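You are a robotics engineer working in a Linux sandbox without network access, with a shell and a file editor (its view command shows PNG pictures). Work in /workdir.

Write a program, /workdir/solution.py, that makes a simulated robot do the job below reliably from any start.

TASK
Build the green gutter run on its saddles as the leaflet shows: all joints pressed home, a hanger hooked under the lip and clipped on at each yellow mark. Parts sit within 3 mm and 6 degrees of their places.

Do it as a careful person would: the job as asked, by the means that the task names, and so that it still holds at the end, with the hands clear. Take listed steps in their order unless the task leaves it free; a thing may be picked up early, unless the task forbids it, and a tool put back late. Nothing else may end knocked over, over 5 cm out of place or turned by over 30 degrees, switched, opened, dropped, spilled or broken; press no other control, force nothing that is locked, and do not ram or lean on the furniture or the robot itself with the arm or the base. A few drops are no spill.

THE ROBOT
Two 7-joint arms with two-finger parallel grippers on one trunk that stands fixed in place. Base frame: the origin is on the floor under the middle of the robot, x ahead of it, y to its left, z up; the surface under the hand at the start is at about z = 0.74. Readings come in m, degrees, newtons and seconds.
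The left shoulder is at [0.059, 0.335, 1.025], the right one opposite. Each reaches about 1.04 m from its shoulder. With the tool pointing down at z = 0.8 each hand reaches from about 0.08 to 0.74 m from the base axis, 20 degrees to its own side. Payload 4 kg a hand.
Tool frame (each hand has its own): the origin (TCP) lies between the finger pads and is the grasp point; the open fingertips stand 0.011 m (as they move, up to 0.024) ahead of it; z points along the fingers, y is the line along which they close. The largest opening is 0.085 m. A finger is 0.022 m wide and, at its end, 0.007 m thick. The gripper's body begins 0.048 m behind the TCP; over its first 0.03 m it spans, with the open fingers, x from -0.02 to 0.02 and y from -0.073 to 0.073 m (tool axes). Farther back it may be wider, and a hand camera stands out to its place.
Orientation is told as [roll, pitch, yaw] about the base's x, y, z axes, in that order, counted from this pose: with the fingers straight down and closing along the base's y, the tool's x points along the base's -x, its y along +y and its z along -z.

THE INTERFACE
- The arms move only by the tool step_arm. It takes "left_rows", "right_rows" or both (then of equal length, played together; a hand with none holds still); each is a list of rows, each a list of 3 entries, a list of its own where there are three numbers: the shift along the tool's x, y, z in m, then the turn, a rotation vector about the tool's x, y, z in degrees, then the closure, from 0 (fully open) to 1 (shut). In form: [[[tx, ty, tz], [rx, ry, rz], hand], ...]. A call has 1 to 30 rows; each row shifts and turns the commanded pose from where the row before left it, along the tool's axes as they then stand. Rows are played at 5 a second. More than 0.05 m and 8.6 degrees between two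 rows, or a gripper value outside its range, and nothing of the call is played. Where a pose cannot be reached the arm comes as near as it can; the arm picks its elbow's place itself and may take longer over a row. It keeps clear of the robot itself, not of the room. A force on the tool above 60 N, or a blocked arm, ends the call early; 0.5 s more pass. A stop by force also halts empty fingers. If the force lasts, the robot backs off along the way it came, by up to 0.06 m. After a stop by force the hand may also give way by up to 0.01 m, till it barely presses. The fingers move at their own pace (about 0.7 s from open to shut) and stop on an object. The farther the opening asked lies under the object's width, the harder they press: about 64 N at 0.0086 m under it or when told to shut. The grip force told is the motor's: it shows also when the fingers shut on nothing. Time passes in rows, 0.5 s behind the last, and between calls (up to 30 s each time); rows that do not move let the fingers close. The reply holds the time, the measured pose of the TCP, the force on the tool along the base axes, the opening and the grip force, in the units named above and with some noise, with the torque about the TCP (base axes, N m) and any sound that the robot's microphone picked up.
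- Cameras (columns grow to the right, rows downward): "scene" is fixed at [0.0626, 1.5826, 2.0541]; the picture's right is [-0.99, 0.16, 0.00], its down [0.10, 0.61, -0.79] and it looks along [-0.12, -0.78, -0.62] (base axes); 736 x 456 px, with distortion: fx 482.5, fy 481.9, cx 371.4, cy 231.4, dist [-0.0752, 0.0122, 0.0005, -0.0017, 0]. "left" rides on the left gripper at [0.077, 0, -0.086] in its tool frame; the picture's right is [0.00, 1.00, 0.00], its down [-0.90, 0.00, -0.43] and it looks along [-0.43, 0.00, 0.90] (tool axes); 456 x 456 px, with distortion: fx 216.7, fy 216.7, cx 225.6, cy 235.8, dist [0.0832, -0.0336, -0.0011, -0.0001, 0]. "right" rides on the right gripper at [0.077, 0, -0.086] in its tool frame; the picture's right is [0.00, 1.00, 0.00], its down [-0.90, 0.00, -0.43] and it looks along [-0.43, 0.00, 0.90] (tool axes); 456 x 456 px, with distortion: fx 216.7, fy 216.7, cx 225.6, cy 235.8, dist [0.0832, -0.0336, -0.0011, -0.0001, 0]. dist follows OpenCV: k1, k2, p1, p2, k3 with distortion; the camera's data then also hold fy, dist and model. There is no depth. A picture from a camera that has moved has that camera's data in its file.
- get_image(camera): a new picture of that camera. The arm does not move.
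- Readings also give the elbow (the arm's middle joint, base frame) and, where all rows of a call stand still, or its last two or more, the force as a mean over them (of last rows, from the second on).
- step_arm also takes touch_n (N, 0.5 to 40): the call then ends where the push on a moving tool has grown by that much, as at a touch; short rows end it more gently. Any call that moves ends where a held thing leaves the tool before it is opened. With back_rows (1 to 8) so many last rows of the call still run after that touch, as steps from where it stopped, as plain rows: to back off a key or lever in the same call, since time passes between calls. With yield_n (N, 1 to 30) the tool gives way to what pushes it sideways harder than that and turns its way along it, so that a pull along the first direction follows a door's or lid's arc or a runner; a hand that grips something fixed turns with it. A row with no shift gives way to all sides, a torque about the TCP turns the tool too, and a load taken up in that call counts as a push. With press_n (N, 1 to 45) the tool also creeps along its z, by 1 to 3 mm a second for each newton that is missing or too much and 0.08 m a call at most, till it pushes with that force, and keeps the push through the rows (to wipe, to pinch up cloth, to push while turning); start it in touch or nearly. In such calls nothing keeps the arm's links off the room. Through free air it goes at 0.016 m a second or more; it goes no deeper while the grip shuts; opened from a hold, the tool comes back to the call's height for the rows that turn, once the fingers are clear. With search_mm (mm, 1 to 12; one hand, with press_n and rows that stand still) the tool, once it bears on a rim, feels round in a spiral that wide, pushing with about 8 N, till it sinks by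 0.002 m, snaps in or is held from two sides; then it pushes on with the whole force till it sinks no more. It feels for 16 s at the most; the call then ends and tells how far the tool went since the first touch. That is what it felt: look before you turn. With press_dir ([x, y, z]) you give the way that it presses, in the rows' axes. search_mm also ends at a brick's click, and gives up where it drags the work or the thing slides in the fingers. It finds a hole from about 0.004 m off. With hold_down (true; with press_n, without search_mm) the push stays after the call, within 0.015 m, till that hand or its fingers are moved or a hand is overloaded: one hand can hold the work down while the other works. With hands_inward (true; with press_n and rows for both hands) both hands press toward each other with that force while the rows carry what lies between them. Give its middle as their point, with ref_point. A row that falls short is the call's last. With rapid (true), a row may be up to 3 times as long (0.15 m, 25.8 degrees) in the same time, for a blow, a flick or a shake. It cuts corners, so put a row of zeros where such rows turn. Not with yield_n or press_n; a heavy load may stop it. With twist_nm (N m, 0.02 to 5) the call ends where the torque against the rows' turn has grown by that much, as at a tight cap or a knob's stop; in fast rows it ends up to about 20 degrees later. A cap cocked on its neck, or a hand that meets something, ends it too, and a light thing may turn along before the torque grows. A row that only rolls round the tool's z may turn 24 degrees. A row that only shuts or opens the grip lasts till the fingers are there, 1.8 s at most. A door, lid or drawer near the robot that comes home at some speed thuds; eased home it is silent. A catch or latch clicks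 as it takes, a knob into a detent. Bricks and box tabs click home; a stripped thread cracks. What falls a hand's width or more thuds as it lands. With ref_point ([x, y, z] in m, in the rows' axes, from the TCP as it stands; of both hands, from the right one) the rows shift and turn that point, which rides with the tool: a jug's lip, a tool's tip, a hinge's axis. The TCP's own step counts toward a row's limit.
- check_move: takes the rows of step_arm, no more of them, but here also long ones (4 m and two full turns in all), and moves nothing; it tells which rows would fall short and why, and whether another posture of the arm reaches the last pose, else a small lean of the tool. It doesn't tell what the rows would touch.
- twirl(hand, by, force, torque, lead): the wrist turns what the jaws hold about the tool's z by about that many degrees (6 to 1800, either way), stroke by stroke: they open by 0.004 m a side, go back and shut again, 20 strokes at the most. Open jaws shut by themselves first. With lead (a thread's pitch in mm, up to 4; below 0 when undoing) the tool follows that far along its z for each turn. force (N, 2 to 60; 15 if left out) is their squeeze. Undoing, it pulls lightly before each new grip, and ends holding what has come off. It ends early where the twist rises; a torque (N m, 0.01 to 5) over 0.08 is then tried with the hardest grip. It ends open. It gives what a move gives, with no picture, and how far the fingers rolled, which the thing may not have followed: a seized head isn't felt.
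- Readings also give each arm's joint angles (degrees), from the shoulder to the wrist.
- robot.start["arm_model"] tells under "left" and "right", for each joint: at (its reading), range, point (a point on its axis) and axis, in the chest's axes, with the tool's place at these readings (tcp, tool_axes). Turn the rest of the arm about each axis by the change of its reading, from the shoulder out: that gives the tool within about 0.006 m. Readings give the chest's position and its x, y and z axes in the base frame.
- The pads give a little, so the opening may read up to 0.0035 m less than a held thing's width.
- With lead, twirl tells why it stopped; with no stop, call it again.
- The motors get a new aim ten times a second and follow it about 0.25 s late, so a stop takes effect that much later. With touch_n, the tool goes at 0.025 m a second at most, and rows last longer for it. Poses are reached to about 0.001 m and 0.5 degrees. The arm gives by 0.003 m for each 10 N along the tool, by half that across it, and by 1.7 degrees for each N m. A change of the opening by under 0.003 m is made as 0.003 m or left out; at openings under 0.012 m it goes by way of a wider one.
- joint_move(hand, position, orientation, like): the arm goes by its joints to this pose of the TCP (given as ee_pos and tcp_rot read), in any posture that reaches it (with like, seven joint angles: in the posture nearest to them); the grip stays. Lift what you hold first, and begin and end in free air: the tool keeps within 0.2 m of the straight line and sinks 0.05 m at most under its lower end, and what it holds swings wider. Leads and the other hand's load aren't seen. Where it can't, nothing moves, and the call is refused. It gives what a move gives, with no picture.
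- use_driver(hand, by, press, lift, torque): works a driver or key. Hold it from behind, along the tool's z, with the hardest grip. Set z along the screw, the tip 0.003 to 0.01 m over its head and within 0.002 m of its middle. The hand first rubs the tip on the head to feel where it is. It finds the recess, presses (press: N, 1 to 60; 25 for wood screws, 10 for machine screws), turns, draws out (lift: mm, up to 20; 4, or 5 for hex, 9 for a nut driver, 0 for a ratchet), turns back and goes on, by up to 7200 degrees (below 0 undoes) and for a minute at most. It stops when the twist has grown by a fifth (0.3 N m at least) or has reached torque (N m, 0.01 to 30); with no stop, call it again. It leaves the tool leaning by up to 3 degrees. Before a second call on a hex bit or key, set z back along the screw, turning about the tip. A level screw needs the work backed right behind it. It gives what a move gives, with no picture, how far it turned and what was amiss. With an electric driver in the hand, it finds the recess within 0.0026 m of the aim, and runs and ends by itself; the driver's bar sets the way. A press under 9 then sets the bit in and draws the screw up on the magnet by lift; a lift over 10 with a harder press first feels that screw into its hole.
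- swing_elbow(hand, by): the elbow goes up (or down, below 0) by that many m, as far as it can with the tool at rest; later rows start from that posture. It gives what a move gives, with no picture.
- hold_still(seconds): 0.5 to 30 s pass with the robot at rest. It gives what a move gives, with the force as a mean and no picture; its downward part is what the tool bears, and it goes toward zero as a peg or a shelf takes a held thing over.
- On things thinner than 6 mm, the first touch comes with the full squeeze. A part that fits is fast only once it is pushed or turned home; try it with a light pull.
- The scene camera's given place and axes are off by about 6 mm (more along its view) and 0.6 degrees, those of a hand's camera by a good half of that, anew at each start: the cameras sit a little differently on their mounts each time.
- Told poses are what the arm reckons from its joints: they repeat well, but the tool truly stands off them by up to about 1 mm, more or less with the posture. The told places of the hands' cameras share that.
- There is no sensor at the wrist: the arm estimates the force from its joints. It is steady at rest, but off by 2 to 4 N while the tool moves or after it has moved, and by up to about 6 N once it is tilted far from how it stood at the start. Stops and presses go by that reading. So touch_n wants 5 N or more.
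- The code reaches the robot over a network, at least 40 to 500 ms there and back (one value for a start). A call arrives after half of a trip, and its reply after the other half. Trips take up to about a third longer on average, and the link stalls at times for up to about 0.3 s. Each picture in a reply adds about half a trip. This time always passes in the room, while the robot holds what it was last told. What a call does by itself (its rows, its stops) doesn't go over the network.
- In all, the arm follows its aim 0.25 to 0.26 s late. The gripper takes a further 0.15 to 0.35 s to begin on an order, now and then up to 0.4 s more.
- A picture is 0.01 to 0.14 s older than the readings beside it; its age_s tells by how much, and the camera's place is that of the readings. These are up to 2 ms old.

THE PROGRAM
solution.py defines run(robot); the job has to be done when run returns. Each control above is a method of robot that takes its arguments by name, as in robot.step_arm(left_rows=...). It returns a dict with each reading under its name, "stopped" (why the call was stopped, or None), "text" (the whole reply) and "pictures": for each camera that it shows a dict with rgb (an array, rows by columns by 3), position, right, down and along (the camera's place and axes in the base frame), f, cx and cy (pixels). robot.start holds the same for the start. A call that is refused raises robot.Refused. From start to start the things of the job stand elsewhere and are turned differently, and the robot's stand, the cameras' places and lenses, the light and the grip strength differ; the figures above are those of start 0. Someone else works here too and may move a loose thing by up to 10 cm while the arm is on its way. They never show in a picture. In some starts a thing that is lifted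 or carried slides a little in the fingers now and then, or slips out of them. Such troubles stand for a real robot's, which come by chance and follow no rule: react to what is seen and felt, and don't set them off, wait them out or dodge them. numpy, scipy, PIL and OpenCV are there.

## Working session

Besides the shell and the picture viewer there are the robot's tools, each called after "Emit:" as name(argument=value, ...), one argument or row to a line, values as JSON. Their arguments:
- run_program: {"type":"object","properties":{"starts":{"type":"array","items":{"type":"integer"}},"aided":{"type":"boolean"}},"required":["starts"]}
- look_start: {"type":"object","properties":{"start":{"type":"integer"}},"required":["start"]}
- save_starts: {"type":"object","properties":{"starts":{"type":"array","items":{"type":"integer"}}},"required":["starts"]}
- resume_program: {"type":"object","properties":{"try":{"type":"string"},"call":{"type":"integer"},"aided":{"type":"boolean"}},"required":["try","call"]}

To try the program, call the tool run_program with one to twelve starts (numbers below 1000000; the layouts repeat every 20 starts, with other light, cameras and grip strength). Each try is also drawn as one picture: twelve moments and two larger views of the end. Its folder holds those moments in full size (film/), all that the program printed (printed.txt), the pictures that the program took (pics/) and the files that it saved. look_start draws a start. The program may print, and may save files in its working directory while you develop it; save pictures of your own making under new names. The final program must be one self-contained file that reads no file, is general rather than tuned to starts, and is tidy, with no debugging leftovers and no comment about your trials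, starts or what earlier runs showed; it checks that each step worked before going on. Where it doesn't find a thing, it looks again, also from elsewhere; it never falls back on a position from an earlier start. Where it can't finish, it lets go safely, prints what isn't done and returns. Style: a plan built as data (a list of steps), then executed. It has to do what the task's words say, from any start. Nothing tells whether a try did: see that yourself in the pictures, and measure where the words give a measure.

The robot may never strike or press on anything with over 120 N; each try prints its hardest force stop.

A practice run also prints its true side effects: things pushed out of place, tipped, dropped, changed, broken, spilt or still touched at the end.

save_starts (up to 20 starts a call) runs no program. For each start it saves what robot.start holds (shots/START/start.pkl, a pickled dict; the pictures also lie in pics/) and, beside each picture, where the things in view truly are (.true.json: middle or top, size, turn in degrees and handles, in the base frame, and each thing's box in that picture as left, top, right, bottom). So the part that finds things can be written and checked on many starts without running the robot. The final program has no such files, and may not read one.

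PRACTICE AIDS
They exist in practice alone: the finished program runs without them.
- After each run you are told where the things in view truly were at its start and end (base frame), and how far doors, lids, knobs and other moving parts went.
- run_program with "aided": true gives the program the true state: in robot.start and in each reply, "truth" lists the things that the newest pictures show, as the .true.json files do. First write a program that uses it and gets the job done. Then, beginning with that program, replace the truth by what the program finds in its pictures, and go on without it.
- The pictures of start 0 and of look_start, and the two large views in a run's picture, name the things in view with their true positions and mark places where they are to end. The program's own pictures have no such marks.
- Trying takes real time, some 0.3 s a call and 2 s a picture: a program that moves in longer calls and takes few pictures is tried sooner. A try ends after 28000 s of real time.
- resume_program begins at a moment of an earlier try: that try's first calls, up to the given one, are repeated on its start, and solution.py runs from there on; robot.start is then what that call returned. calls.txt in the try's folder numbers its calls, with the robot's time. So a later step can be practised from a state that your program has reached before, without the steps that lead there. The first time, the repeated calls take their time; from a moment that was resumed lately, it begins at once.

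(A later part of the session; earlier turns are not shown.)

```bash
cd /workdir; cat src/j_steps.py
```

```text
# ---------------------------------------------------------------- the steps

SIDE = 15.0  # from the TCP to the flat side of the open gripper
SADDLE = -238.0  # the near face of the short gutter's first saddle
HARDEST = 54  # the most that a joint is pressed with
ATTEMPTS = 5  # at each step
HOOKING = [(-30, 110, 30), (-36, 64, 30), (-47, 63.5, 30), (-52, 65, 30), (-56.5, 67, 22), (-59, 67.5, 15), (-58, 67.5, 8),
           (-55, 67, 4), (-54, 67, 0)]  # the way of a hanger's heel: x, z and tilt


def hanger_place(y, x, z, tilt):
    """A hanger whose heel, the foot of its hook, is at this place, with its back end raised by the tilt."""
    return at(x, y, z) @ turn("y", -tilt) @ at(58.5, 0, -6)


class Job(Handling):

    # ---- pressing

    def along(self, arm, by):
        """The arm's aim, shifted along the run."""
        return at(*(by * self.long.T[:3, 1])) @ arm.aim

    def end_post(self, arm, yaw, end, gap):
        """Where the side of an open gripper stands square before an end of the run."""
        return self.long.T @ at(8, end + arm.sign * (SIDE + gap), -5) @ down(yaw)

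    def stand_by(self, arm, yaw, end):
        arm.jaws(OPEN)
        self.travel(arm, at(z=125) @ self.end_post(arm, yaw, end, 13))
        if self.track_run([self.rig.look(arm)]) < GLIMPSED and arm is self.left:
            raise Trouble("the long gutter is not where it should be")
        post = self.end_post(arm, yaw, end, 13)
        arm.go(at(z=125) @ post, at(z=30) @ post, speed=100)
        if arm.go(post, touch_n=14, may_stop=True):
            raise Trouble("something is in the way at the gutter's end")
        arm.tare()
        self.posted.append(arm)

    def hold(self, arm, grips):
        """Takes hold of the run with the first of these grips that the hand can reach."""
        room = Room(self.things)
        grip = next((grip for grip in grips if arm.reaches(at(z=60) @ self.long.T @ grip.tool)
                     and self.fits(room, self.long.T @ grip.tool, grip, 14)), None)
        if grip is None:
            raise Trouble(f"the {arm.side} hand finds no hold on the run")
        arm.jaws(OPEN)
        self.travel(arm, self.above(self.long.T @ grip.tool))
        self.track_run([self.rig.look(arm)])
        arm.jaws(grip.opening)
        arm.settle(self.long.T @ grip.tool @ at(z=-48), speed=80)
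        if arm.go(self.long.T @ grip.tool, touch_n=14, may_stop=True):
            raise Trouble("the fingers met something at the run")
        arm.jaws(0)
        arm.tare()
        self.posted.append(arm)

    def squeeze(self, part, share=1.0, square=(), most=HARDEST):
        """Both hands press toward each other, harder and harder, until a part snaps home. Returns whether it did.

        With a share under 1, the right hand takes only that much of the push and a saddle the rest.
        The hands that are to stay square work against the tilt that the push gives them."""
        arms, attitudes = self.rig.arms, {arm: arm.aim[:3, :3] for arm in square}
        span = self.left.T[1, 3] - self.right.T[1, 3]
        try:
            for want in range(5, most + 1, 4):
                if self.rig.snaps or self.left.T[1, 3] - self.right.T[1, 3] < span - 22:
                    break
                pushes = vec(*(arm.sign * arm.force @ self.long.T[:3, 1] for arm in arms))
                steps = (0.7 * (want * vec(1, share) - (pushes if share < 1 else pushes.mean()))).clip(-3, 4)
                # An arm that lags far behind its aim soon counts as blocked, so the last push is a brief one.
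                last = most == HARDEST and (want > most - 4 or max(apart(arm.T, arm.aim)[0] for arm in arms) > 32)
                if last:
                    steps = max(most - pushes[0], 8) * vec(1, share ** 0.5)
                goals = {arm: self.along(arm, -arm.sign * step) for arm, step in zip(arms, steps.clip(None, 20))}
                for arm, attitude in attitudes.items():
                    goals[arm] = goals[arm] @ screw(0.7 * unscrew(pose(rotation=arm.T[:3, :3].T @ attitude)))
                if self.rig.go({arm: [T] for arm, T in goals.items()}, speed=100 if last else 15, pause=2, may_stop=True) or last:
                    break
        finally:
            if self.rig.snaps:
                self.join(part)
            self.rig.go({arm: [arm.T] for arm in self.rig.arms}, speed=40, pause=2, may_stop=True)
        return part in self.run

    def press_home(self, arm, part, **how):
        """Lifts a sleeve that has come in low till it bears the gutter's end, which sets its height, and presses it on."""
        for _ in range(3):
            arm.go(at(z=4.5) @ arm.aim, speed=10)
            if self.squeeze(part, **how):
                return
        raise Trouble(f"the {part.name} does not snap")

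    def press_down(self, arm, is_home):
        """Presses straight down, harder and harder, until a part is home. Returns whether it is."""
        start = arm.aim
        for _ in range(14):
            if is_home() or arm.force[2] > HARDEST or arm.go(at(z=-4) @ arm.aim, speed=25, may_stop=True):
                break
        home = is_home()
        arm.go(start, speed=60, may_stop=True)
        return home

    def join(self, part):
        """Counts a part as fixed to the run."""
        part.T = self.long.T @ part.seat
        self.run.append(part)
        self.rig.snaps = 0
        for arm in self.rig.arms:
            arm.load, arm.trail = None, []

    def lies_at(self, part, place, within):
        if part.T is None:
            self.seek(part)
        return part.shape.gap(part.T, self.long.T @ place) < within

    # ---- the leaflet's steps

    def put_joiner(self, joiner):
        """The joiner is held by its lip, and a saddle backs its floor against the other hand's push."""
        left, right = self.rig.arms
        self.take([joiner], [right], [joiner.seat])
        self.stand_by(left, 90, LONG)
        self.bring(right, at(0, -38, -2) @ joiner.seat)
        left.go(self.end_post(left, 90, LONG, 0), speed=20)
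        self.slide_on(right, at(z=-2) @ joiner.seat)
        self.shift_run(SADDLE + JOINER + 4 - (inv(self.board.T) @ self.long.T @ joiner.seat)[1, 3])
        self.press_home(right, joiner, share=0.53)
        # The press leaves a strain in the grip that can spring the joint; it is let out while the joint is kept shut.
        left.go(self.along(left, -7), speed=15)
        self.let_go(right)
        self.withdraw(right)
        left.go(self.along(left, 17), speed=20)
        self.place_run(self.long.T @ at(y=-2))
        self.raise_hands()

    def shift_run(self, by):
        """Both hands, which have the run between them, slide it along its saddles."""
        self.rig.go({arm: [self.along(arm, by)] for arm in self.rig.arms}, speed=30, pause=2)
        self.place_run(self.long.T @ at(y=by))

    def slide_on(self, arm, place):
        """Slides the held part along the run into its place, against the other hand.

        Where its rim catches, it is drawn back and tried a little to one side."""
        clear, goal = arm.aim, self.tool_for(arm, place)
        for x, z in ((0, 0), (2, 0), (-2, 0), (0, 2), (2, 2), (-2, 2), (0, -2)):
            aside = at(*self.long.T[:3, :3] @ (x, 0, z))
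            arm.go(*([aside @ clear] if x or z else []), aside @ goal, speed=20, pause=2)
            if sum(hand.sign * (hand.T[1, 3] - hand.aim[1, 3]) for hand in self.rig.arms) < 7:  # else both are held apart
                if x or z:
                    arm.go(goal, speed=10)
                return
            arm.go(aside @ clear, speed=30)
        raise Trouble(f"the {arm.load.name} catches on the way in")

    def put_short(self, short):
        left, right = self.rig.arms
        if not self.lies_at(short, at(y=-4) @ short.seat, 6):
            self.take([short], [right], [short.seat])
            self.stand_by(left, 90, LONG)
            astray = inv(self.board.T @ self.home) @ self.long.T
            saddled = inv(astray) @ at(y=astray[1, 3] - 38) @ short.seat
            self.bring(right, at(z=16) @ saddled)
            right.go(self.tool_for(right, at(z=1.5) @ saddled), touch_n=8, may_stop=True)
            if not self.lies_at(short, saddled, 5):
                raise Trouble("the short gutter does not sink into its saddles")
            right.go(self.tool_for(right, at(0, -36, 1) @ short.seat), speed=20)
            left.go(self.end_post(left, 90, LONG, 0), speed=20)
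            self.slide_on(right, at(0, -2, 0.5) @ short.seat)
            self.let_go(right)
            self.withdraw(right)
        else:
            self.stand_by(left, 90, LONG)
            left.go(self.end_post(left, 90, LONG, 0), speed=20)
        end = (inv(self.long.T) @ short.T)[1, 3] - SHORT
        self.stand_by(right, 270, end)
        right.go(self.end_post(right, 270, end, 0), speed=20)
        self.shift_run(2 - (inv(self.board.T @ self.home) @ self.long.T)[1, 3])
        if not self.squeeze(short):
            raise Trouble("the short gutter does not snap")
        self.rig.go({arm: [self.along(arm, arm.sign * 10)] for arm in self.rig.arms}, speed=30)
        self.raise_hands()

    def read_marks(self):
        for lean, y in ((-35, 0), (-25, 0), (-35, -160), (-35, 160)):
            arm = self.left if y > 0 else self.right
            self.travel(arm, self.viewpoint(arm, apply(self.long.T, (40, y - 257 * (y == 0), 0)), (0, lean, 180), 220))
            views = [self.rig.look(arm)]
            self.track_run(views)
            for gutter in (self.long, self.named("short gutter")):
                for mark in yellow_marks(gutter, views, self.without(gutter)):
                    mark += (inv(self.long.T) @ gutter.T)[1, 3]
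                    if all(abs(mark - known) > 20 for known in self.marks):
                        self.marks = sorted([*self.marks, mark])
            if len(self.marks) == 3:
                return
        raise Trouble("the three yellow marks are not found")

    def put_hanger(self, number):
        y = self.marks[number]
        way = [hanger_place(y, *point) for point in HOOKING]
        hangers = [part for part in self.loose if part.name == "hanger"]
        arm = self.take([part for part in hangers if part.last_seen is not None][:1] or hangers, self.rig.arms, [way[0], way[-1]])
        hanger = arm.load
        hanger.seat = hanger_place(y, -55, 67.5, 0)
        self.bring(arm, way[0])
        arm.go(self.tool_for(arm, way[1]), speed=60)
        self.aim_at(arm, way[1])
        arm.go(*(self.tool_for(arm, place) for place in way[2:4]), speed=20, pause=0)
        self.sight(arm)
        arm.go(*(self.tool_for(arm, place) for place in way[3:6]), speed=20, spin=10, pause=0)
        self.sight(arm)
        if np.linalg.norm(arm.force) > 12:
            raise Trouble("the hanger's hook does not go under the lip")
        for place in way[5:]:
            arm.creep(self.tool_for(arm, place), speed=20, spin=10)
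        arm.creep(at(z=-5) @ arm.aim, speed=25)
        self.let_go(arm)
        self.press_clip(arm, hanger)

    def press_clip(self, arm, hanger):
        """Presses a hooked hanger's clip down over the back wall with the shut fingertips, which also feel its height."""
        hanger.T = self.long.T @ hanger.seat
        top = hanger.T @ at(61, 0, 30) @ leaning(15) @ at(z=-fingertip(0))
        self.withdraw(arm, 50)
        arm.jaws(0)
        arm.settle(at(z=20) @ top, speed=100)
        arm.tare()
        arm.go(at(z=-4) @ top, speed=25)
        clipped = self.press_down(arm, lambda: arm.force[2] > 18 and abs(arm.T[2, 3] - top[2, 3]) < 2.5)
        self.withdraw(arm, 60)
        if not clipped:
            hanger.lose()
            raise Trouble("the hanger does not clip on")
        self.join(hanger)

    def lower_into(self, arm, heights):
        """Lowers the held part, by sight, through these heights over its seat and on till it is borne."""
        part = arm.load
        self.travel(arm, self.tool_for(arm, at(z=heights[0]) @ part.seat))
        for height in heights[1:]:
            self.aim_at(arm, at(z=height) @ part.seat)
        arm.go(self.tool_for(arm, part.seat), touch_n=9, may_stop=True)
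        arm.go(arm.T, speed=20)
        if not self.lies_at(part, part.seat, 13):
            raise Trouble(f"the {part.name} does not go in")

    def put_outlet(self, outlet):
        if not self.lies_at(outlet, outlet.seat, 8):
            arm = self.take([outlet], self.rig.arms, [outlet.seat])
            self.lower_into(arm, (125, 90, 36))
            self.let_go(arm, 66)
            outlet.T = self.long.T @ outlet.seat
            arm.go(outlet.T @ at(z=70) @ down(180), speed=60)
        else:
            arm = min(self.rig.arms, key=lambda arm: arm.stretch(outlet.T @ down(180)))
            self.travel(arm, outlet.T @ at(z=150) @ down(180))
        arm.jaws(44)
        arm.go(outlet.T @ at(z=65) @ down(180), speed=60)
        arm.tare()
        arm.go(outlet.T @ at(z=33 + fingertip(44)) @ down(180), speed=25)
        if not self.press_down(arm, lambda: self.rig.snaps > 0):
            outlet.lose()
            raise Trouble("the outlet does not snap")
        self.join(outlet)
        self.withdraw(arm, 100)

    def put_strainer(self, strainer):
        if not self.lies_at(strainer, strainer.seat, 4):
            arm = self.take([strainer], self.rig.arms, [strainer.seat])
            self.lower_into(arm, (115, 70, 28))
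            self.let_go(arm, 68)
            self.withdraw(arm)
            agree = fit([strainer], [self.rig.look(arm)], self.things, vec(2, 2, 5, 4, 4, 0.1))
            if agree < SEEN or not self.lies_at(strainer, strainer.seat, 5):
                strainer.lose()
                raise Trouble("the strainer is not seen in the outlet")
        self.join(strainer)

    def carry_cap(self, arm):
        """Takes a cap to the run's end so low that, should it slip, it stands on the board before it leaves the pads."""
        cap = arm.load
        place = at(0, arm.sign * 45, -2) @ cap.seat
        for _ in range(4):
            stand, way = arm.aim, self.way(arm, self.tool_for(arm, place))
            if arm.go(*way, touch_n=9, may_stop=True):
                arm.go(way[0], speed=30)
            else:
                self.sight_across(arm)
                if cap.shape.gap(arm.held, inv(arm.grip.tool)) < 10:
                    arm.trail = []
                    return
                stand = self.long.T @ at(z=cap.slot[2, 3] + 2) @ place @ arm.grip.tool
            arm.go(at(z=-2) @ stand, touch_n=7, may_stop=True)
            self.let_go(arm, 13)
            arm.settle(stand, speed=30)
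            self.grasp(cap, arm, arm.grip, stand)
        raise Trouble(f"the {cap.name} keeps sliding in the fingers")

    def put_cap(self, cap):
        arm, other = self.rig.arms if cap.name == "left cap" else self.rig.arms[::-1]
        self.take([cap], [arm], [cap.seat])
        self.carry_cap(arm)
        if arm is self.left:
            end = self.named("short gutter").seat[1, 3] - SHORT
            self.stand_by(other, 90, end)
            other.go(self.end_post(other, 90, end, 0), speed=20)
        else:
            self.hold(other, cap_grips(self.named("left cap")))
        arm.settle(self.tool_for(arm, at(0, arm.sign * 22, -2) @ cap.seat), speed=40, spin=10)
        arm.tare()
        self.slide_on(arm, at(0, arm.sign * 1.5, -2) @ cap.seat)
        low = arm.T[2, 3]
        self.press_home(arm, cap, square=[arm], most=45)
        arm.go(at(z=low + 3 - arm.T[2, 3]) @ arm.aim, speed=10)
        self.let_go(arm, 15)
        if arm is self.left:
            other.go(self.along(other, -10), speed=30)
        else:
            other.jaws(15)
        self.raise_hands()

    def carry_run(self, goal):
        """Both hands, which hold the run, take it to a pose in step with each other."""
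        start, six = self.long.T, unscrew(inv(self.long.T) @ goal)
        shares = np.linspace(0, 1, int(self.long.shape.gap(start, goal) / 3) + 2)[1:]
        self.rig.go({arm: [start @ screw(share * six) @ inv(start) @ arm.aim for share in shares] for arm in self.rig.arms}, pause=0)
        self.place_run(goal)

    def centre_run(self, within=1.5):
        """Sets the run back where the long gutter lay at first, with a hand on the back wall near each end."""
        for leeway in (0, 0.5, 1, 1.5):
            self.inspect()
            home = self.board.T @ self.home
            if max(part.shape.gap(part.T, home @ inv(self.long.T) @ part.T) for part in self.run) < within + leeway:
                return
            far = (-310, -225) if self.named("short gutter") in self.run else ()
            for arm, ys in (self.left, (70, 0, -30) if far else (140, 70, 0)), (self.right, far or (-95,)):
                cap = self.named(f"{arm.side} cap")
                self.hold(arm, wall_grips(ys) + (cap_grips(cap) if cap in self.run else []))
            goals = {arm: home @ inv(self.long.T) @ arm.T for arm in self.rig.arms}
            if self.off_saddles:  # it has to go over their cheeks
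                for T in at(z=max(8, 16 + home[2, 3] - self.long.T[2, 3])) @ self.long.T, at(z=14) @ home, at(z=3) @ home:
                    self.carry_run(T)
            for _ in range(5):
                for arm in goals:
                    arm.aim = arm.T
                self.rig.go({arm: [T] for arm, T in goals.items()}, speed=15, spin=10, pause=2)
                if max(apart(arm.T, T)[0] for arm, T in goals.items()) < 0.7:
                    break
            self.place_run(home)
            for arm in goals:
                arm.jaws(18)
            for arm in goals:
                self.withdraw(arm)
                arm.jaws(OPEN)
            self.posted = []
        raise Trouble("the run does not come to lie in its place")

    def stand_clear(self):
        """Backs both hands out and lays down what they hold."""
        for arm in sorted(self.rig.arms, key=lambda arm: bool(arm.load)):
            if arm.load:
                arm.retrace()
            elif arm.trail:
                arm.aim = arm.T
                arm.jaws(max(arm.width, 18))
                self.withdraw(arm)
        if self.home is not None:
            self.raise_hands()
        for arm in self.rig.arms:
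            if arm.load:
                self.put_down(arm)
            arm.jaws(OPEN)

    def count_losses(self):
        """After a joint has come apart: finds the part that has to be put on again."""
        views = self.inspect()
        ends = [part for part in self.run[1:] if part.slot is not None]
        gone = [cap for cap in ends if fit([cap], views, self.things, vec(1, 1, 1, 1, 1, 1)) < SEEN]
        for part in gone or [part for part in self.run if part.name in ("joiner", "short gutter")][-1:]:
            self.run.remove(part)
            part.lose()
        self.rig.snaps = self.rig.pops = 0

    def recover(self):
        """Makes ready for another attempt: the hands empty, the run on its saddles."""
        self.stand_clear()
        if self.rig.pops:
            self.count_losses()
        if self.home is not None:
            self.centre_run(6)


@dataclass
class Step:
    what: str
    action: Callable
    part: str = None  # the part that it puts on the run
    number: int = None  # which hanger
    failures: int = 0
    finished: bool = False

    def done(self, job):
        if self.part is None:
            return self.finished
        return sum(part.name == self.part for part in job.run) > (self.number or 0)

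    def carry_out(self, job):
        arguments = [] if self.part is None else [job.named(self.part) if self.number is None else self.number]
        self.action(job, *arguments)
        self.finished = True


def plan():
    return [Step("find the board and the parts", Job.survey),
            Step("press the joiner onto the long gutter", Job.put_joiner, "joiner"),
            Step("press the short gutter into the joiner", Job.put_short, "short gutter"),
            Step("find the yellow marks", Job.read_marks),
            *(Step(f"hook and clip on hanger {number + 1}", Job.put_hanger, "hanger", number) for number in range(3)),
            Step("press the outlet into its hole", Job.put_outlet, "outlet"),
            Step("set the strainer into the outlet", Job.put_strainer, "strainer"),
            Step("press on the left cap", Job.put_cap, "left cap"),
            Step("press on the right cap", Job.put_cap, "right cap"),
            Step("set the run in its place on the saddles", Job.centre_run)]


def execute(job, steps):
    """Carries out the steps in their order; after a trouble it goes on with the first one that is not done."""
    troubled, refused = False, job.rig.robot.Refused
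    while todo := [step for step in steps if not step.done(job)]:
        step = todo[0]
        if step.failures == ATTEMPTS:
            with suppress(Trouble, refused):
                job.stand_clear()
            print("not done:", "; ".join(step.what for step in todo))
            return
        try:
            if troubled:
                job.recover()
            else:
                step.carry_out(job)
            troubled = False
        except (Trouble, refused) as trouble:
            print(f"{step.what}: {trouble}")
            troubled = True
            step.failures += 1
    print("the gutter run is built")


def run(robot):
    execute(Job(robot), plan())
```

```bash
cd /workdir; cat src/a_base.py src/f_robot.py src/g_parts.py
```

```text
"""Builds the green gutter run on its saddles.

Lengths are in mm, angles in degrees and forces in N. A pose is a 4 x 4 matrix. The gutter's
parts share one frame: x across the run toward the back wall, y along it, z up from its floor.
"""
from contextlib import suppress
from dataclasses import dataclass
from functools import cache
from typing import Callable

import cv2
import numpy as np
from scipy.linalg import eigh
from scipy.ndimage import label
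from scipy.optimize import least_squares, minimize
from scipy.spatial import cKDTree
from scipy.spatial.transform import Rotation as Rot


class Trouble(Exception):
    """Something did not go as planned."""


# ---------------------------------------------------------------- geometry

def vec(*values):
    return np.array(values, float)


def unit(v):
    return v / np.maximum(np.linalg.norm(v, axis=-1, keepdims=True), 1e-9)


def pose(place=(0, 0, 0), rotation=np.eye(3)):
    T = np.eye(4)
    T[:3, :3], T[:3, 3] = rotation, place
    return T


def at(x=0.0, y=0.0, z=0.0):
    return pose((x, y, z))


def turn(axis, degrees):
    return pose(rotation=Rot.from_euler(axis, degrees, degrees=True).as_matrix())


def screw(six):
    """The pose of a shift and a rotation vector (radians)."""
    return pose(six[:3], Rot.from_rotvec(six[3:]).as_matrix())


def unscrew(T):
    return np.r_[T[:3, 3], Rot.from_matrix(T[:3, :3]).as_rotvec()]


def inv(T):
    return np.linalg.inv(T)


def apply(T, points):
    return np.asarray(points, float) @ T[:3, :3].T + T[:3, 3]


def apart(A, B):
    """Distance and angle between two poses."""
    six = unscrew(inv(A) @ B)
    return np.linalg.norm(six[:3]), np.degrees(np.linalg.norm(six[3:]))


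def down(yaw):
    """The tool with its fingers down. Its camera is on the +x side at 180, on the +y side at 270."""
    return turn("z", yaw) @ turn("y", 180)


def stance(T):
    """A tool pose as place, lean and yaw: straight lines in these keep the wrist away from its stop."""
    lean = unit(np.cross((0, 0, -1), T[:3, 2])) * np.arccos(np.clip(-T[2, 2], -1, 1))
    side = Rot.from_rotvec(-lean).apply(T[:3, 1])
    return np.r_[T[:3, 3], np.degrees(lean[:2]), np.degrees(np.arctan2(-side[0], side[1])) % 360]


def lean_of(T):
    return np.degrees(np.arccos(np.clip(-T[2, 2], -1, 1)))


def from_stance(s):
    return screw(np.r_[s[:3], np.radians(s[3:5]), 0]) @ down(s[5])


# ---------------------------------------------------------------- the robot

OPEN = 85.0
EYE = vec(77, 0, -86)  # a hand's camera in its tool frame


class Relief:
    """The height of the tallest thing at each place."""

    def __init__(self, things, margin=0):
        points = np.concatenate([apply(thing.T, thing.shape.cloud) for thing in things])
        self.low = points[:, :2].min(axis=0) - 40
        cells = ((points[:, :2] - self.low) / 2).astype(int)
        heights = np.full(cells.max(axis=0) + 20, points[:, 2].min(), np.float32)
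        np.maximum.at(heights, tuple(cells.T), points[:, 2])
        self.heights = cv2.dilate(heights, np.ones((3 + margin // 2 * 2,) * 2))

    def room(self, points):
        """How far these points could sink before one of them touches."""
        cells = ((points[:, :2] - self.low) / 2).astype(int).clip(0, np.array(self.heights.shape) - 1)
        return np.min(points[:, 2] - self.heights[tuple(cells.T)])


class Room:
    """How near points come to a set of things."""

    def __init__(self, things):
        self.tree = cKDTree(np.concatenate([apply(thing.T, thing.shape.cloud) for thing in things]))

    def distances(self, points, most):
        return self.tree.query(points, distance_upper_bound=most)[0].clip(None, most)

    def touches(self, points, margin):
        """Whether any of the points is within the margin of something."""
        return self.distances(points, margin).min() < margin


class Arm:
    """One arm: what it reads, what it was last told and what it holds."""

    def __init__(self, rig, side):
        self.rig, self.side, self.camera = rig, side, Camera()
        self.sign = 1 if side == "left" else -1
        self.aim, self.closure, self.zero = self.T, 0.0, np.zeros(3)
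        self.trail = []  # the poses it has passed since it was last in free air
        self.load = self.grip = self.likeness = None  # the part in the hand, how it was gripped, and how it looked
        self.held = None  # that part's pose in the tool frame

    @property
    def other(self):
        return self.rig.right if self is self.rig.left else self.rig.left

    def read(self, name):
        return np.array(self.rig.now[f"{self.side}_{name}"], float)

    @property
    def T(self):
        return pose(1000 * self.read("ee_pos"), Rot.from_euler("xyz", self.read("tcp_rot"), degrees=True).as_matrix()) @ down(0)

    @property
    def width(self):
        return float(1000 * self.read("gripper_width"))

    @property
    def hand(self):
        return Thing("hand", hand_shape(round(self.width)), self.T)

    @property
    def bulk(self):
        """Points all over the hand and what it holds, in the tool frame."""
        points = hand_shape(round(self.width)).cloud
        return np.r_[points, apply(self.held, self.load.shape.cloud)] if self.load else points

    @property
    def force(self):
        return self.read("wrist_force") - self.zero

    @property
    def twisted(self):
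        """Whether the arm has drifted far from its working posture."""
        return abs(self.read("joint angles")[2]) > 100 or self.read("joint angles")[5] < 10

    def lose(self):
        part, self.load = self.load, None
        part.lose()
        return Trouble(f"the {part.name} has slipped out of the hand")

    def tare(self):
        if np.linalg.norm(self.read("wrist_force")) > 14:
            raise Trouble(f"the {self.side} hand bears on something")
        self.zero = self.read("wrist_force")

    def stretch(self, T):
        """The distance from the shoulder to the wrist with the tool at this pose."""
        return np.linalg.norm(apply(T, (0, 0, -309.5)) - (59, self.sign * 335, 1025))

    def reaches(self, T):
        return 265 < self.stretch(T) < 708 and 55 < stance(T)[5] < 305

    def can_pass(self, *way):
        """Asks the robot whether the arm could go through these poses."""
        corners = [stance(T) for T in (self.aim, *way)]
        poses = [from_stance(s) for a, b in zip(corners, corners[1:]) for s in np.linspace(a, b, 6)[1:]]
        rows = [self.row(A, B) for A, B in zip([self.aim, *poses], poses)]
        try:
            return "every row is in reach" in self.rig.robot.check_move(**{f"{self.side}_rows": rows})["text"]
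        except self.rig.robot.Refused:
            return False

    def track(self, way, speed, spin, pause):
        """One pose for each row of a way through these poses."""
        last, poses = stance(self.aim), []
        for goal in map(stance, way):
            step = goal - last
            swing = np.linalg.norm(step[3:5]) + abs(step[5])
            rows = int(np.ceil(5 * max(np.linalg.norm(step[:3]) / speed, swing / spin, 0.1)))
            poses += [from_stance(last + step * min(k / rows, 1)) for k in range(1, rows + pause + 1)]
            last = goal
        return poses

    def row(self, A, B):
        six = unscrew(inv(A) @ B)
        return [(six[:3] / 1000).tolist(), np.degrees(six[3:]).tolist(), self.closure]

    def row_to(self, T):
        last, self.aim = self.aim, T
        return self.row(last, T)

    def go(self, *way, **how):
        return self.rig.go({self: way}, **how)

    def settle(self, T, **how):
        """Goes to a pose in free air and makes up for what the arm falls short by."""
        self.go(T, **how)
        self.aim = self.T
        if apart(self.T, T)[0] > 0.6:
            self.go(T, speed=30)

    def creep(self, T, **how):
        """Goes on to a pose and makes up for how far the hand has strayed along y."""
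        self.aim = at(y=np.clip(self.T[1, 3] - self.aim[1, 3], -1, 1)) @ self.aim
        return self.go(T, **how)

    def feel_for_gap(self):
        """Presses down lightly and feels round till what the hand holds sinks in."""
        rows = {f"{self.side}_rows": [self.row(self.T, self.T)] * 30}
        self.rig.call("step_arm", **rows, press_n=8, press_dir=(-self.T[2, :3]).tolist(), search_mm=6)
        self.aim = self.T

    def retrace(self):
        """Goes back into free air the way it came."""
        gaps = [sum(apart(self.T, T)) for T in self.trail]
        way = [self.T]
        for T in reversed(self.trail[:int(np.argmin(gaps)) or 1] if gaps else []):
            if sum(apart(way[-1], T)) > 2.5:
                way.append(T)
        self.go(*way, speed=50, spin=15, may_stop=True)
        self.aim, self.trail = self.T, []

    def jaws(self, width):
        closure = float(np.clip(1 - width / OPEN, 0, 1))
        if closure != self.closure:
            self.closure = closure
            self.go(self.aim, pause=0)


class Rig:
    """Both arms, their cameras and the microphone."""

    def __init__(self, robot):
        self.robot, self.now = robot, robot.start
        self.snaps = self.pops = 0  # how often a joint has been heard to go home, and to come apart
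        self.arms = self.left, self.right = Arm(self, "left"), Arm(self, "right")
        self.first_views = [View(robot.start["pictures"][arm.side], arm.camera, [arm.hand]) for arm in self.arms]

    def call(self, control, **arguments):
        self.now = getattr(self.robot, control)(**arguments)
        heard = "".join(line for line in self.now["text"].splitlines() if line.startswith("heard:"))
        self.snaps, self.pops = self.snaps + heard.count("snap"), self.pops + heard.count("pop")
        for arm in self.arms:
            if arm.load:
                arm.load.T = arm.T @ arm.held
        return self.now["stopped"]

    def go(self, ways, speed=200.0, spin=40.0, pause=1, may_stop=False, **how):
        """Takes one arm or both along their ways; returns why that was stopped, if it may be."""
        tracks = {arm: arm.track(way, speed, spin, pause) for arm, way in ways.items()}
        length, pops = max(map(len, tracks.values())), self.pops
        for arm, way in ways.items():
            arm.trail += [arm.T, *way[:-1]]
        for first in range(0, length, 30):
            rows = {f"{arm.side}_rows": [arm.row_to(track[min(k, len(track) - 1)]) for k in range(first, min(first + 30, length))]
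                    for arm, track in tracks.items()}
            stopped = self.call("step_arm", **rows, **how)
            if self.pops > pops:
                raise Trouble("a joint has come apart")
            if stopped:
                for arm in tracks:
                    arm.aim = arm.T
                    if arm.load and "left the tool" in stopped and f"{arm.side} hand" in stopped:
                        raise arm.lose()
                if may_stop:
                    return stopped
                if "left the tool" not in stopped:
                    raise Trouble(f"a move was stopped: {stopped}")
                return self.go({arm: way[-1:] for arm, way in ways.items()}, speed, spin, pause, **how)
        return None

    def look(self, arm):
        picture = self.robot.get_image(camera=arm.side)["pictures"][arm.side]
        return View(picture, arm.camera, [a.hand for a in self.arms])


# ---------------------------------------------------------------- the parts and their grips

SEEN = 0.3  # the share of a thing's edges that must agree with a picture
FOUND = 0.36  # the same, where nothing else tells that it is there
GLIMPSED = 0.18  # the same, where the camera's place is known only roughly or little of the thing is in view


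@dataclass(eq=False)
class Grip:
    tool: np.ndarray  # the tool's pose in the part's frame
    opening: float  # on the way in
    shut: float = 0.0  # what is asked of the jaws to hold it
    width: float = 2.0  # what they then read

    @cache
    def weakness(self, shape):
        """A cost that grows as the pads cover less of a part, and as the part's weight pulls farther from them."""
        x, y, z = apply(inv(self.tool), shape.cloud).T
        tip = fingertip(self.width)
        covered = (np.abs(x) < 11) & (z < tip) & (z > tip - 38) & (np.abs(np.abs(y) - self.width / 2) < 3)
        lever = np.linalg.norm(apply(inv(self.tool), shape.middle)[[0, 2]])
        return 400 / max(covered.sum(), 1) + lever / 4


def leaning(lean, yaw=180):
    """Fingers down, with the wrist leaned toward the front of the gutter."""
    return turn("y", -lean) @ down(yaw)


def wall_grips(ys):
    return [Grip(at(62.5, y, 70) @ turn("x", lean) @ down(270), 18) for lean in (0, 15, -15, 30, -30) for y in ys]


def cap_grips(cap):
    """Holds on the plate of a cap that is on the run, in the long gutter's frame."""
    inward = np.sign(cap.shape.middle[1])
    return [Grip(cap.seat @ at(15, inward, z) @ leaning(lean), 20) for z in (78, 84) for lean in (0, 10, 20)]


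def pinches(*spots):
    """Grips from all round each spot, which is given as its place, the axis along which the fingers close, and its width."""
    across = {"x": turn("z", 90), "y": np.eye(4), "z": turn("x", 90)}
    return [Grip(at(*place) @ across[axis] @ turn("y", angle) @ turn("z", side) @ at(z=-ahead),
                 min(width + 15, OPEN), width - 4 if width > 30 else 0, width)
            for ahead in (2, 10, 17, 23, 28) for place, axis, width in spots for angle in range(0, 360, 15) for side in (0, 180)]


@dataclass(eq=False)
class Part(Thing):
    name: str
    shape: Shape
    seat: np.ndarray  # its place in the long gutter's frame
    grips: list  # those with which it is put on the run, the best first
    pinches: list  # those with which it can be turned over or moved aside
    rests: list  # how it may be laid down, the best first, each with the tilt from which it falls into that
    slot: np.ndarray = None  # a cap's place in the board's frame: it stands only there
    T: np.ndarray = None  # unknown until it is found
    last_seen: np.ndarray = None  # its pose before it was lost

    def lose(self):
        self.last_seen, self.T = self.T, None

    def twins(self, step):
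        """The poses that are the same as the one it has: a round part's spins, in these steps."""
        return [self.T @ turn("z", spin) for spin in range(0, 360, step if self.shape.is_round else 360)]


def kit():
    """The parts that are to be put on the long gutter."""
    upright, on_back, on_ends = np.eye(4), turn("z", 90) @ turn("y", 90), (turn("x", 90), turn("x", -90))
    joiner = Part("joiner", joiner_shape(), at(y=-161), [Grip(at(-65.3, -13.5, 94.5) @ down(270), 18)],
                  pinches(((66, 0, 70), "x", 2), *(((66, y, 45), "x", 2) for y in (-14, 14, -20, 20)), *(((22, y, -3), "z", 2) for y in (-14, 14)),
                          ((60, 0, 45), "y", 59), ((22, 0, 3), "y", 59), ((-40, 0, 40), "y", 59)),
                  [(upright, 25), (on_back, 25), *((end, 15) for end in on_ends)])
    short = Part("short gutter", gutter_shape(SHORT), at(y=-257), wall_grips((0, -30, 30)),
                 pinches(*(((62.5, y, 70), "x", 2) for y in (0, -60, 60)), *(((62.5, y, 45), "x", 2) for y in (-78, 78)),
                         *(((22, y, 0), "z", 2) for y in (-78, 78))),
                 [(upright, 30), (on_back, 30), *((end, 5) for end in on_ends)])
    hangers = [Part("hanger", hanger_shape(), None,
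                    [Grip(at(x, 0, 29) @ leaning(lean), opening, width=22)
                     for opening in (40, 32) for x in (5, 12, -2) for lean in (15, 10, 20, 25, 30, 5)],
                    pinches(((15, 0, 18), "y", 22), ((-35, 0, 10), "y", 22), ((50, 0, 15), "y", 22),
                            *(((60, y, 20), "x", 5) for y in (-5, 5)), *(((-60, y, 15), "x", 5) for y in (-5, 5)),
                            *(((-25, y, 2), "z", 2) for y in (-4, 4))),
                    [(upright, 20), *((side, 30) for side in on_ends)]) for _ in range(3)]
    outlet = Part("outlet", outlet_shape(), at(*HOLE, -27.5),
                  [Grip(at(z=41) @ leaning(lean), 72, 50, 57) for lean in (10, 0, 20)],
                  pinches(((0, 0, 30), "y", 57), ((0, 0, 12), "y", 46), ((0, 12, 16.5), "z", 33)), [(upright, 30), (on_back, 30)])
    strainer = Part("strainer", strainer_shape(), at(*HOLE, -15.5),
                    [Grip(at(z=58) @ leaning(lean), 72, 53, 55) for lean in (10, 0, 20)],
                    pinches(((0, 0, 40), "y", 55), ((0, 0, 38), "z", 75)), [(upright, 10), (on_back, 50)])
    caps = [Part(name, cap_shape(-out), at(y=seat), [Grip(at(17, -out, 68) @ leaning(0), 20)],
                 pinches(*(((66, -9 * out, z), "x", 2) for z in (45, 70)), ((15, -out, 70), "y", 2), ((-66, -7 * out, 75), "z", 26)),
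                 [(upright, 0), (turn("x", -90 * out), 75)], at(2, slot, -31.8))
            for name, out, seat, slot in (("left cap", 1, 162.2, 274), ("right cap", -1, -354, -473))]
    return [joiner, short, *hangers, outlet, strainer, *caps]


def spun_like(T, other):
    """A round part's pose, spun about its axis to face the same way as the other pose."""
    x = inv(T)[:3, :3] @ other[:3, 0]
    return T @ turn("z", np.degrees(np.arctan2(x[1], x[0])))
```

```bash
cd /workdir; cat src/h_bench.py
```

```text
# ---------------------------------------------------------------- looking and moving

# Places looked at first, for each hand: a spot on the board, the tool's lean about x and y, and its yaw.
SURVEY = [(((-90, 220), (0, 0, 90)), ((-90, -200), (0, 0, 90))),
          (((-110, 220), (0, -12, 180)), ((-110, -200), (0, 15, 180))),
          (((-70, 300), (0, 0, 270)), ((-90, -200), (25, 0, 270))),
          (((-110, 40), (20, 0, 270)), ((-90, -400), (0, 0, 270))),
          (((-110, 40), (0, 12, 180)), ((-110, -400), (0, -12, 180))),
          (((-110, 40), (-25, 0, 90)), ((-90, -400), (-25, 0, 90)))]


class Bench:
    """What is known of the things on the board, and the ways to look at them and to move among them."""

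    def __init__(self, robot):
        self.rig = Rig(robot)
        self.left, self.right = self.rig.arms
        self.board, self.long = Thing("board", board_shape()), Thing("long gutter", gutter_shape(LONG, HOLE))
        self.parts, self.run = kit(), [self.long]  # run: all that is joined together
        self.home = None  # the long gutter's place in the board's frame
        self.marks = []  # where along the run the hangers go
        self.posted = []  # hands that stand at the run to back it
        self.misses = []  # tool poses at which a grip has failed

    @property
    def things(self):
        return [thing for thing in (self.board, self.long, *self.parts) if thing.T is not None]

    @property
    def level(self):
        return self.board.T[2, 3] + BOARD_TOP

    @property
    def off_saddles(self):
        x, _, z = (inv(self.board.T @ self.home) @ self.long.T)[:3, 3]
        return abs(z) > 1 or abs(x) > 6

    def without(self, *things):
        return [thing for thing in self.things if thing not in things]

    def named(self, name):
        return next(part for part in self.parts if part.name == name)

    # ---- moving

    def way(self, arm, goal, sag=0):
        """Up, across and down to a tool pose, no higher than the things under the way call for."""
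        margin = 6 if arm.load else 16
        relief, points = Relief(self.without(arm.load), margin), arm.bulk
        a, b, ways = stance(arm.aim), stance(goal), []
        for corners in ([], [np.r_[a[0], b[1:]]], [np.r_[b[0], a[1:]]]):
            stances, height = [a, *corners, b], max(a[2], b[2])
            for p, q in zip(stances, stances[1:]):
                for s in np.linspace(p, q, int(np.linalg.norm((q - p) * (1, 1, 0, 2, 2, 2)) / 6) + 2):
                    height = max(height, s[2] + margin + sag - relief.room(apply(from_stance(s), points)))
            ways.append((height + 8 * len(corners), [from_stance(np.r_[s[:2], height, s[3:]]) for s in stances]))
        poses = [arm.aim, *min(ways, key=lambda entry: entry[0])[1], goal]
        return [T for last, T in zip(poses, poses[1:]) if max(apart(last, T)) > 0.5] or [goal]

    def travel(self, arm, goal, sag=0):
        """Takes a hand to a tool pose in free air, after the other hand has made room.

        sag is how much lower than believed its load may hang."""
        other = arm.other
        if not other.load and other not in self.posted and arm.sign * (goal[1, 3] - other.T[1, 3]) < 300:
            self.park(other)
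        for afresh in (arm.twisted and not arm.load, True):
            if afresh:
                arm.go(at(z=max(0, self.level + 310 - arm.T[2, 3])) @ arm.aim)
                self.unwind(arm)
            try:
                arm.go(*self.way(arm, goal, sag), speed=150 if arm.load else 220)
            finally:
                arm.aim, arm.trail = arm.T, []
            if apart(arm.T, goal)[0] < 8 and apart(arm.T, goal)[1] < 4:
                return
            if afresh or "out of reach" not in self.rig.now["text"]:
                break
        raise Trouble(f"the {arm.side} hand does not reach its place")

    def unwind(self, arm):
        """Brings an arm to the posture in which its wrist can turn the tool freely both ways."""
        for x, y, z, lean in ((0.55, 0.22, 1.1, 15), (0.45, 0.3, 1.08, 0), (0.5, 0.35, 1.15, 0), (0.55, 0.4, 1.05, 10)):
            try:
                self.rig.call("joint_move", hand=arm.side, position=[x, arm.sign * y, z], orientation=[0, -lean, 180],
                              like=[0, 15, 0, 85, 0, 80, 0])
            except self.rig.robot.Refused:
                continue
            arm.aim, arm.trail = arm.T, []
            return
        raise Trouble(f"the {arm.side} arm finds no way to its working posture")

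    def park(self, arm):
        x, y, z = self.board.T[:3, 3]
        arm.go(*self.way(arm, at(430, y - 100 + arm.sign * 450, z + 250) @ down(180)), speed=220)
        arm.aim, arm.trail = arm.T, []

    def raise_hands(self):
        self.posted = []
        self.rig.go({arm: [at(z=max(0, self.level + 175 - arm.T[2, 3])) @ arm.aim] for arm in self.rig.arms}, speed=150)
        for arm in self.rig.arms:
            arm.aim, arm.trail = arm.T, []

    def withdraw(self, arm, by=70):
        arm.aim = arm.T
        arm.go(arm.aim @ at(z=-by), speed=100)
        arm.trail = []

    # ---- looking

    def viewpoint(self, arm, spot, lean_and_yaw, distance=265):
        """A tool pose, as near as can be to this lean, from which the camera has a spot in the middle of its clear field."""
        relief = Relief(self.things, 20)
        changes = [(x, y, far) for x in range(-30, 31, 10) for y in range(-30, 31, 10) for far in range(0, 150, 15)]
        for x, y, far in sorted(changes, key=lambda change: np.hypot(*change[:2]) + change[2] / 5):
            T = from_stance(np.r_[spot, vec(x, y, 0) + lean_and_yaw]) @ at(*(-EYE - (distance + far) * vec(-0.15, 0, 0.99)))
            if arm.reaches(T) and relief.room(apply(T, hand_shape(85).cloud)) > 15:
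                return T
        raise Trouble(f"the {arm.side} hand cannot look there")

    def find_board(self):
        views = list(self.rig.first_views)
        for arm in self.rig.arms:
            self.unwind(arm)
        for shift in (0, 170, -170):
            self.rig.go({arm: [at(500, arm.sign * 220 + shift, 1120) @ leaning(28)] for arm in self.rig.arms})
            views += [self.rig.look(arm) for arm in self.rig.arms]
            if Search(views, [], vec(250, -550, 780), vec(900, 650, 890), 5).find([self.long, self.board], 788) > GLIMPSED:
                return
        raise Trouble("the long gutter is not in sight")

    def survey(self):
        self.find_board()
        views = {arm: [] for arm in self.rig.arms}
        for stations in SURVEY:
            self.rig.go({arm: [self.viewpoint(arm, apply(self.board.T, (*spot, BOARD_TOP)), attitude, 280)]
                         for arm, (spot, attitude) in zip(views, stations)}, pause=2)
            for arm in views:
                views[arm].append(self.rig.look(arm))
        for arm in views:
            arm.trail = []
        self.take_stock(views)

    def take_stock(self, views):
        """Calibrates the cameras and finds everything, from each hand's views."""
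        xs, ys = np.meshgrid(*(np.arange(low + 6, high - 6) for low, high in (BOARD_X, BOARD_Y)), indexing="ij")
        grid = apply(self.board.T, np.stack([xs, ys, np.full_like(xs, BOARD_TOP)], -1))
        for arm in views:
            arm.camera.wood = np.median([view.wood_tone() for view in views[arm]], axis=0)
        level = np.mean([calibrate(arm.camera, views[arm], grid, self.level) for arm in views])
        views = sum(views.values(), [])
        heading = np.degrees(np.arctan2(self.board.T[1, 0], self.board.T[0, 0]))
        self.board.T = self.long.T = at(*self.board.T[:2, 3], level - BOARD_TOP) @ turn("z", heading)
        fit([self.long, self.board], views, [], vec(8, 8, 0.01, 0.001, 0.001, 2), reaches=(12, 9, 5, 3, 2))
        fit([self.board], views, self.things, vec(2, 2, 0.01, 0.001, 0.001, 0.5))
        if self.track_run(views) < SEEN:
            raise Trouble("the long gutter is not where it seemed to be")
        self.home = inv(self.board.T) @ self.long.T
        for cap in (part for part in self.parts if part.slot is not None):
            cap.T = self.board.T @ cap.slot
            if fit([cap], views, self.things, vec(4, 2, 1, 3, 1, 2)) < SEEN:
                cap.T = None
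        search = self.search(views, self.things)
        for part in self.parts:
            if part.T is None:
                if search.find([part], self.level) > FOUND:
                    search.strike_out(part)
                else:
                    part.T = None
        self.marks = yellow_marks(self.long, views, self.without(self.long))

    def search(self, views, known, middle=None):
        if middle is None:
            points = apply(self.board.T, self.board.shape.cloud)
            return Search(views, known, points.min(axis=0) - (30, 30, 0), points.max(axis=0) + (30, 30, 60))
        return Search(views, known, np.r_[middle[:2] - 190, self.level - 15], np.r_[middle[:2] + 190, self.level + 160])

    def place_run(self, T):
        self.long.T = T
        for part in self.run[1:]:
            part.T = T @ part.seat

    def track_run(self, views, slack=vec(1.5, 2.5, 0.01, 0.001, 0.001, 0.3), **how):
        """Corrects where the run lies, by its green parts."""
        before, green = self.long.T, [thing for thing in self.run if GREEN in thing.shape.stuff]
        agree = fit(green, views, self.things, slack, before @ at(20, -80, 0), **how)
        self.place_run(self.long.T if agree > SEEN else before)
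        return agree

    def inspect(self):
        """Looks along the whole run, and finds it and the board anew: the run may have slid, rolled or been knocked aside."""
        views = []
        for ys, attitude in (((150, -200), (0, -25, 180)), ((60, -340), (0, 0, 180))):
            self.rig.go({arm: self.way(arm, self.viewpoint(arm, apply(self.board.T, (0, y, 0)), attitude, 290))
                         for arm, y in zip(self.rig.arms, ys)})
            views += [self.rig.look(arm) for arm in self.rig.arms]
        for arm in self.rig.arms:
            arm.trail = []
        fit([self.board], views, self.things, vec(4, 6, 0.01, 0.001, 0.001, 1), reaches=(9, 5, 3, 2))
        home, tried = self.board.T @ self.home, []
        y = (inv(home) @ self.long.T)[1, 3]
        flat, free = vec(4, 6, 0.01, 0.001, 0.001, 1), vec(5, 6, 3, 1, 5, 1.5)
        for start, slack in (*((at(y=y + by), flat) for by in (0, -15, -30, -45, 15)),
                             (at(6, y, 3) @ turn("y", -6), free), (at(-6, y, 3) @ turn("y", 6), free)):
            self.place_run(home @ start)
            agree = self.track_run(views, slack)
            if slack is flat or apart(home, self.long.T)[1] > 3:
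                tried.append((agree, self.long.T))
            if agree > 0.5 and slack is flat:
                break
        if max(agree for agree, _ in tried) < SEEN:
            for guess in self.search(views, self.without(*self.run)).guesses(self.long.shape, None):
                self.place_run(guess)
                tried.append((self.track_run(views, vec(9, 12, 9, 5, 9, 5), reaches=(15, 12, 9, 5, 3, 2)), self.long.T))
        agree, T = max(tried, key=lambda entry: entry[0])
        self.place_run(T)
        if agree < SEEN:
            raise Trouble("the run is not seen on its saddles")
        return views

    def sight(self, arm):
        """Looks at what a hand holds, which may have slid in the fingers, and at the run."""
        view, part, before = self.rig.look(arm), arm.load, arm.load.T
        if arm.likeness.follow(view, part, arm.T) < 0.45:
            part.T = before
            if not part.shape.is_round:  # a round part centres itself in its hole
                raise Trouble(f"the {part.name} is not seen in the hand")
        arm.held = inv(arm.T) @ part.T
        self.track_run([view])

    def sight_across(self, arm):
        """Lets the other hand look at a held cap, which the hand's own camera sees only edge on."""
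        cap, other = arm.load, arm.other
        other.jaws(OPEN)
        self.travel(other, self.viewpoint(other, cap.middle, (38 * arm.sign, 0, 180), 290))
        views, before = [self.rig.look(other)], cap.T
        self.track_run(views)
        starts = [[at(z=-slide) @ before] for slide in (0, 8, 16, 24, 32)]
        if best_fit([cap], starts, views, self.things, vec(3, 0.2, 4, 0.2, 4, 0.2), 0.6, reaches=(9, 5, 3, 2)) < SEEN:
            cap.T = before
            raise Trouble(f"the {cap.name} is not seen in the hand")
        arm.held = inv(arm.T) @ cap.T

    def seek(self, part):
        """Looks for a part around where it was, then all over the board."""
        places = [] if part.last_seen is None else [apply(part.last_seen, part.shape.middle)]
        places += [apply(self.board.T, (-70, y, 0)) for y in (250, 30, -200, -420)]
        for place in places:
            arm = self.left if place[1] > 0 else self.right
            arm.jaws(OPEN)
            views = []
            for attitude in ((-10, 0, 270), (0, -25, 180), (0, 10, 180), (10, 0, 90)):
                self.travel(arm, self.viewpoint(arm, np.r_[place[:2], self.level], attitude, 300))
                views.append(self.rig.look(arm))
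            self.track_run(views)
            search = self.search(views, self.things, place)
            tried = [(search.find([part], self.level) + 0.05, part.T)]
            if tried[0][0] < 0.5:
                tried.append((search.find([part], hunch=part.last_seen), part.T))
            agree, part.T = max(tried, key=lambda entry: entry[0])
            if agree > FOUND and all(np.linalg.norm(part.middle - other.middle) > 12 for other in self.without(part)
                                     if other.name == part.name):
                return
            part.T = None
        raise Trouble(f"the {part.name} is not in sight")
```

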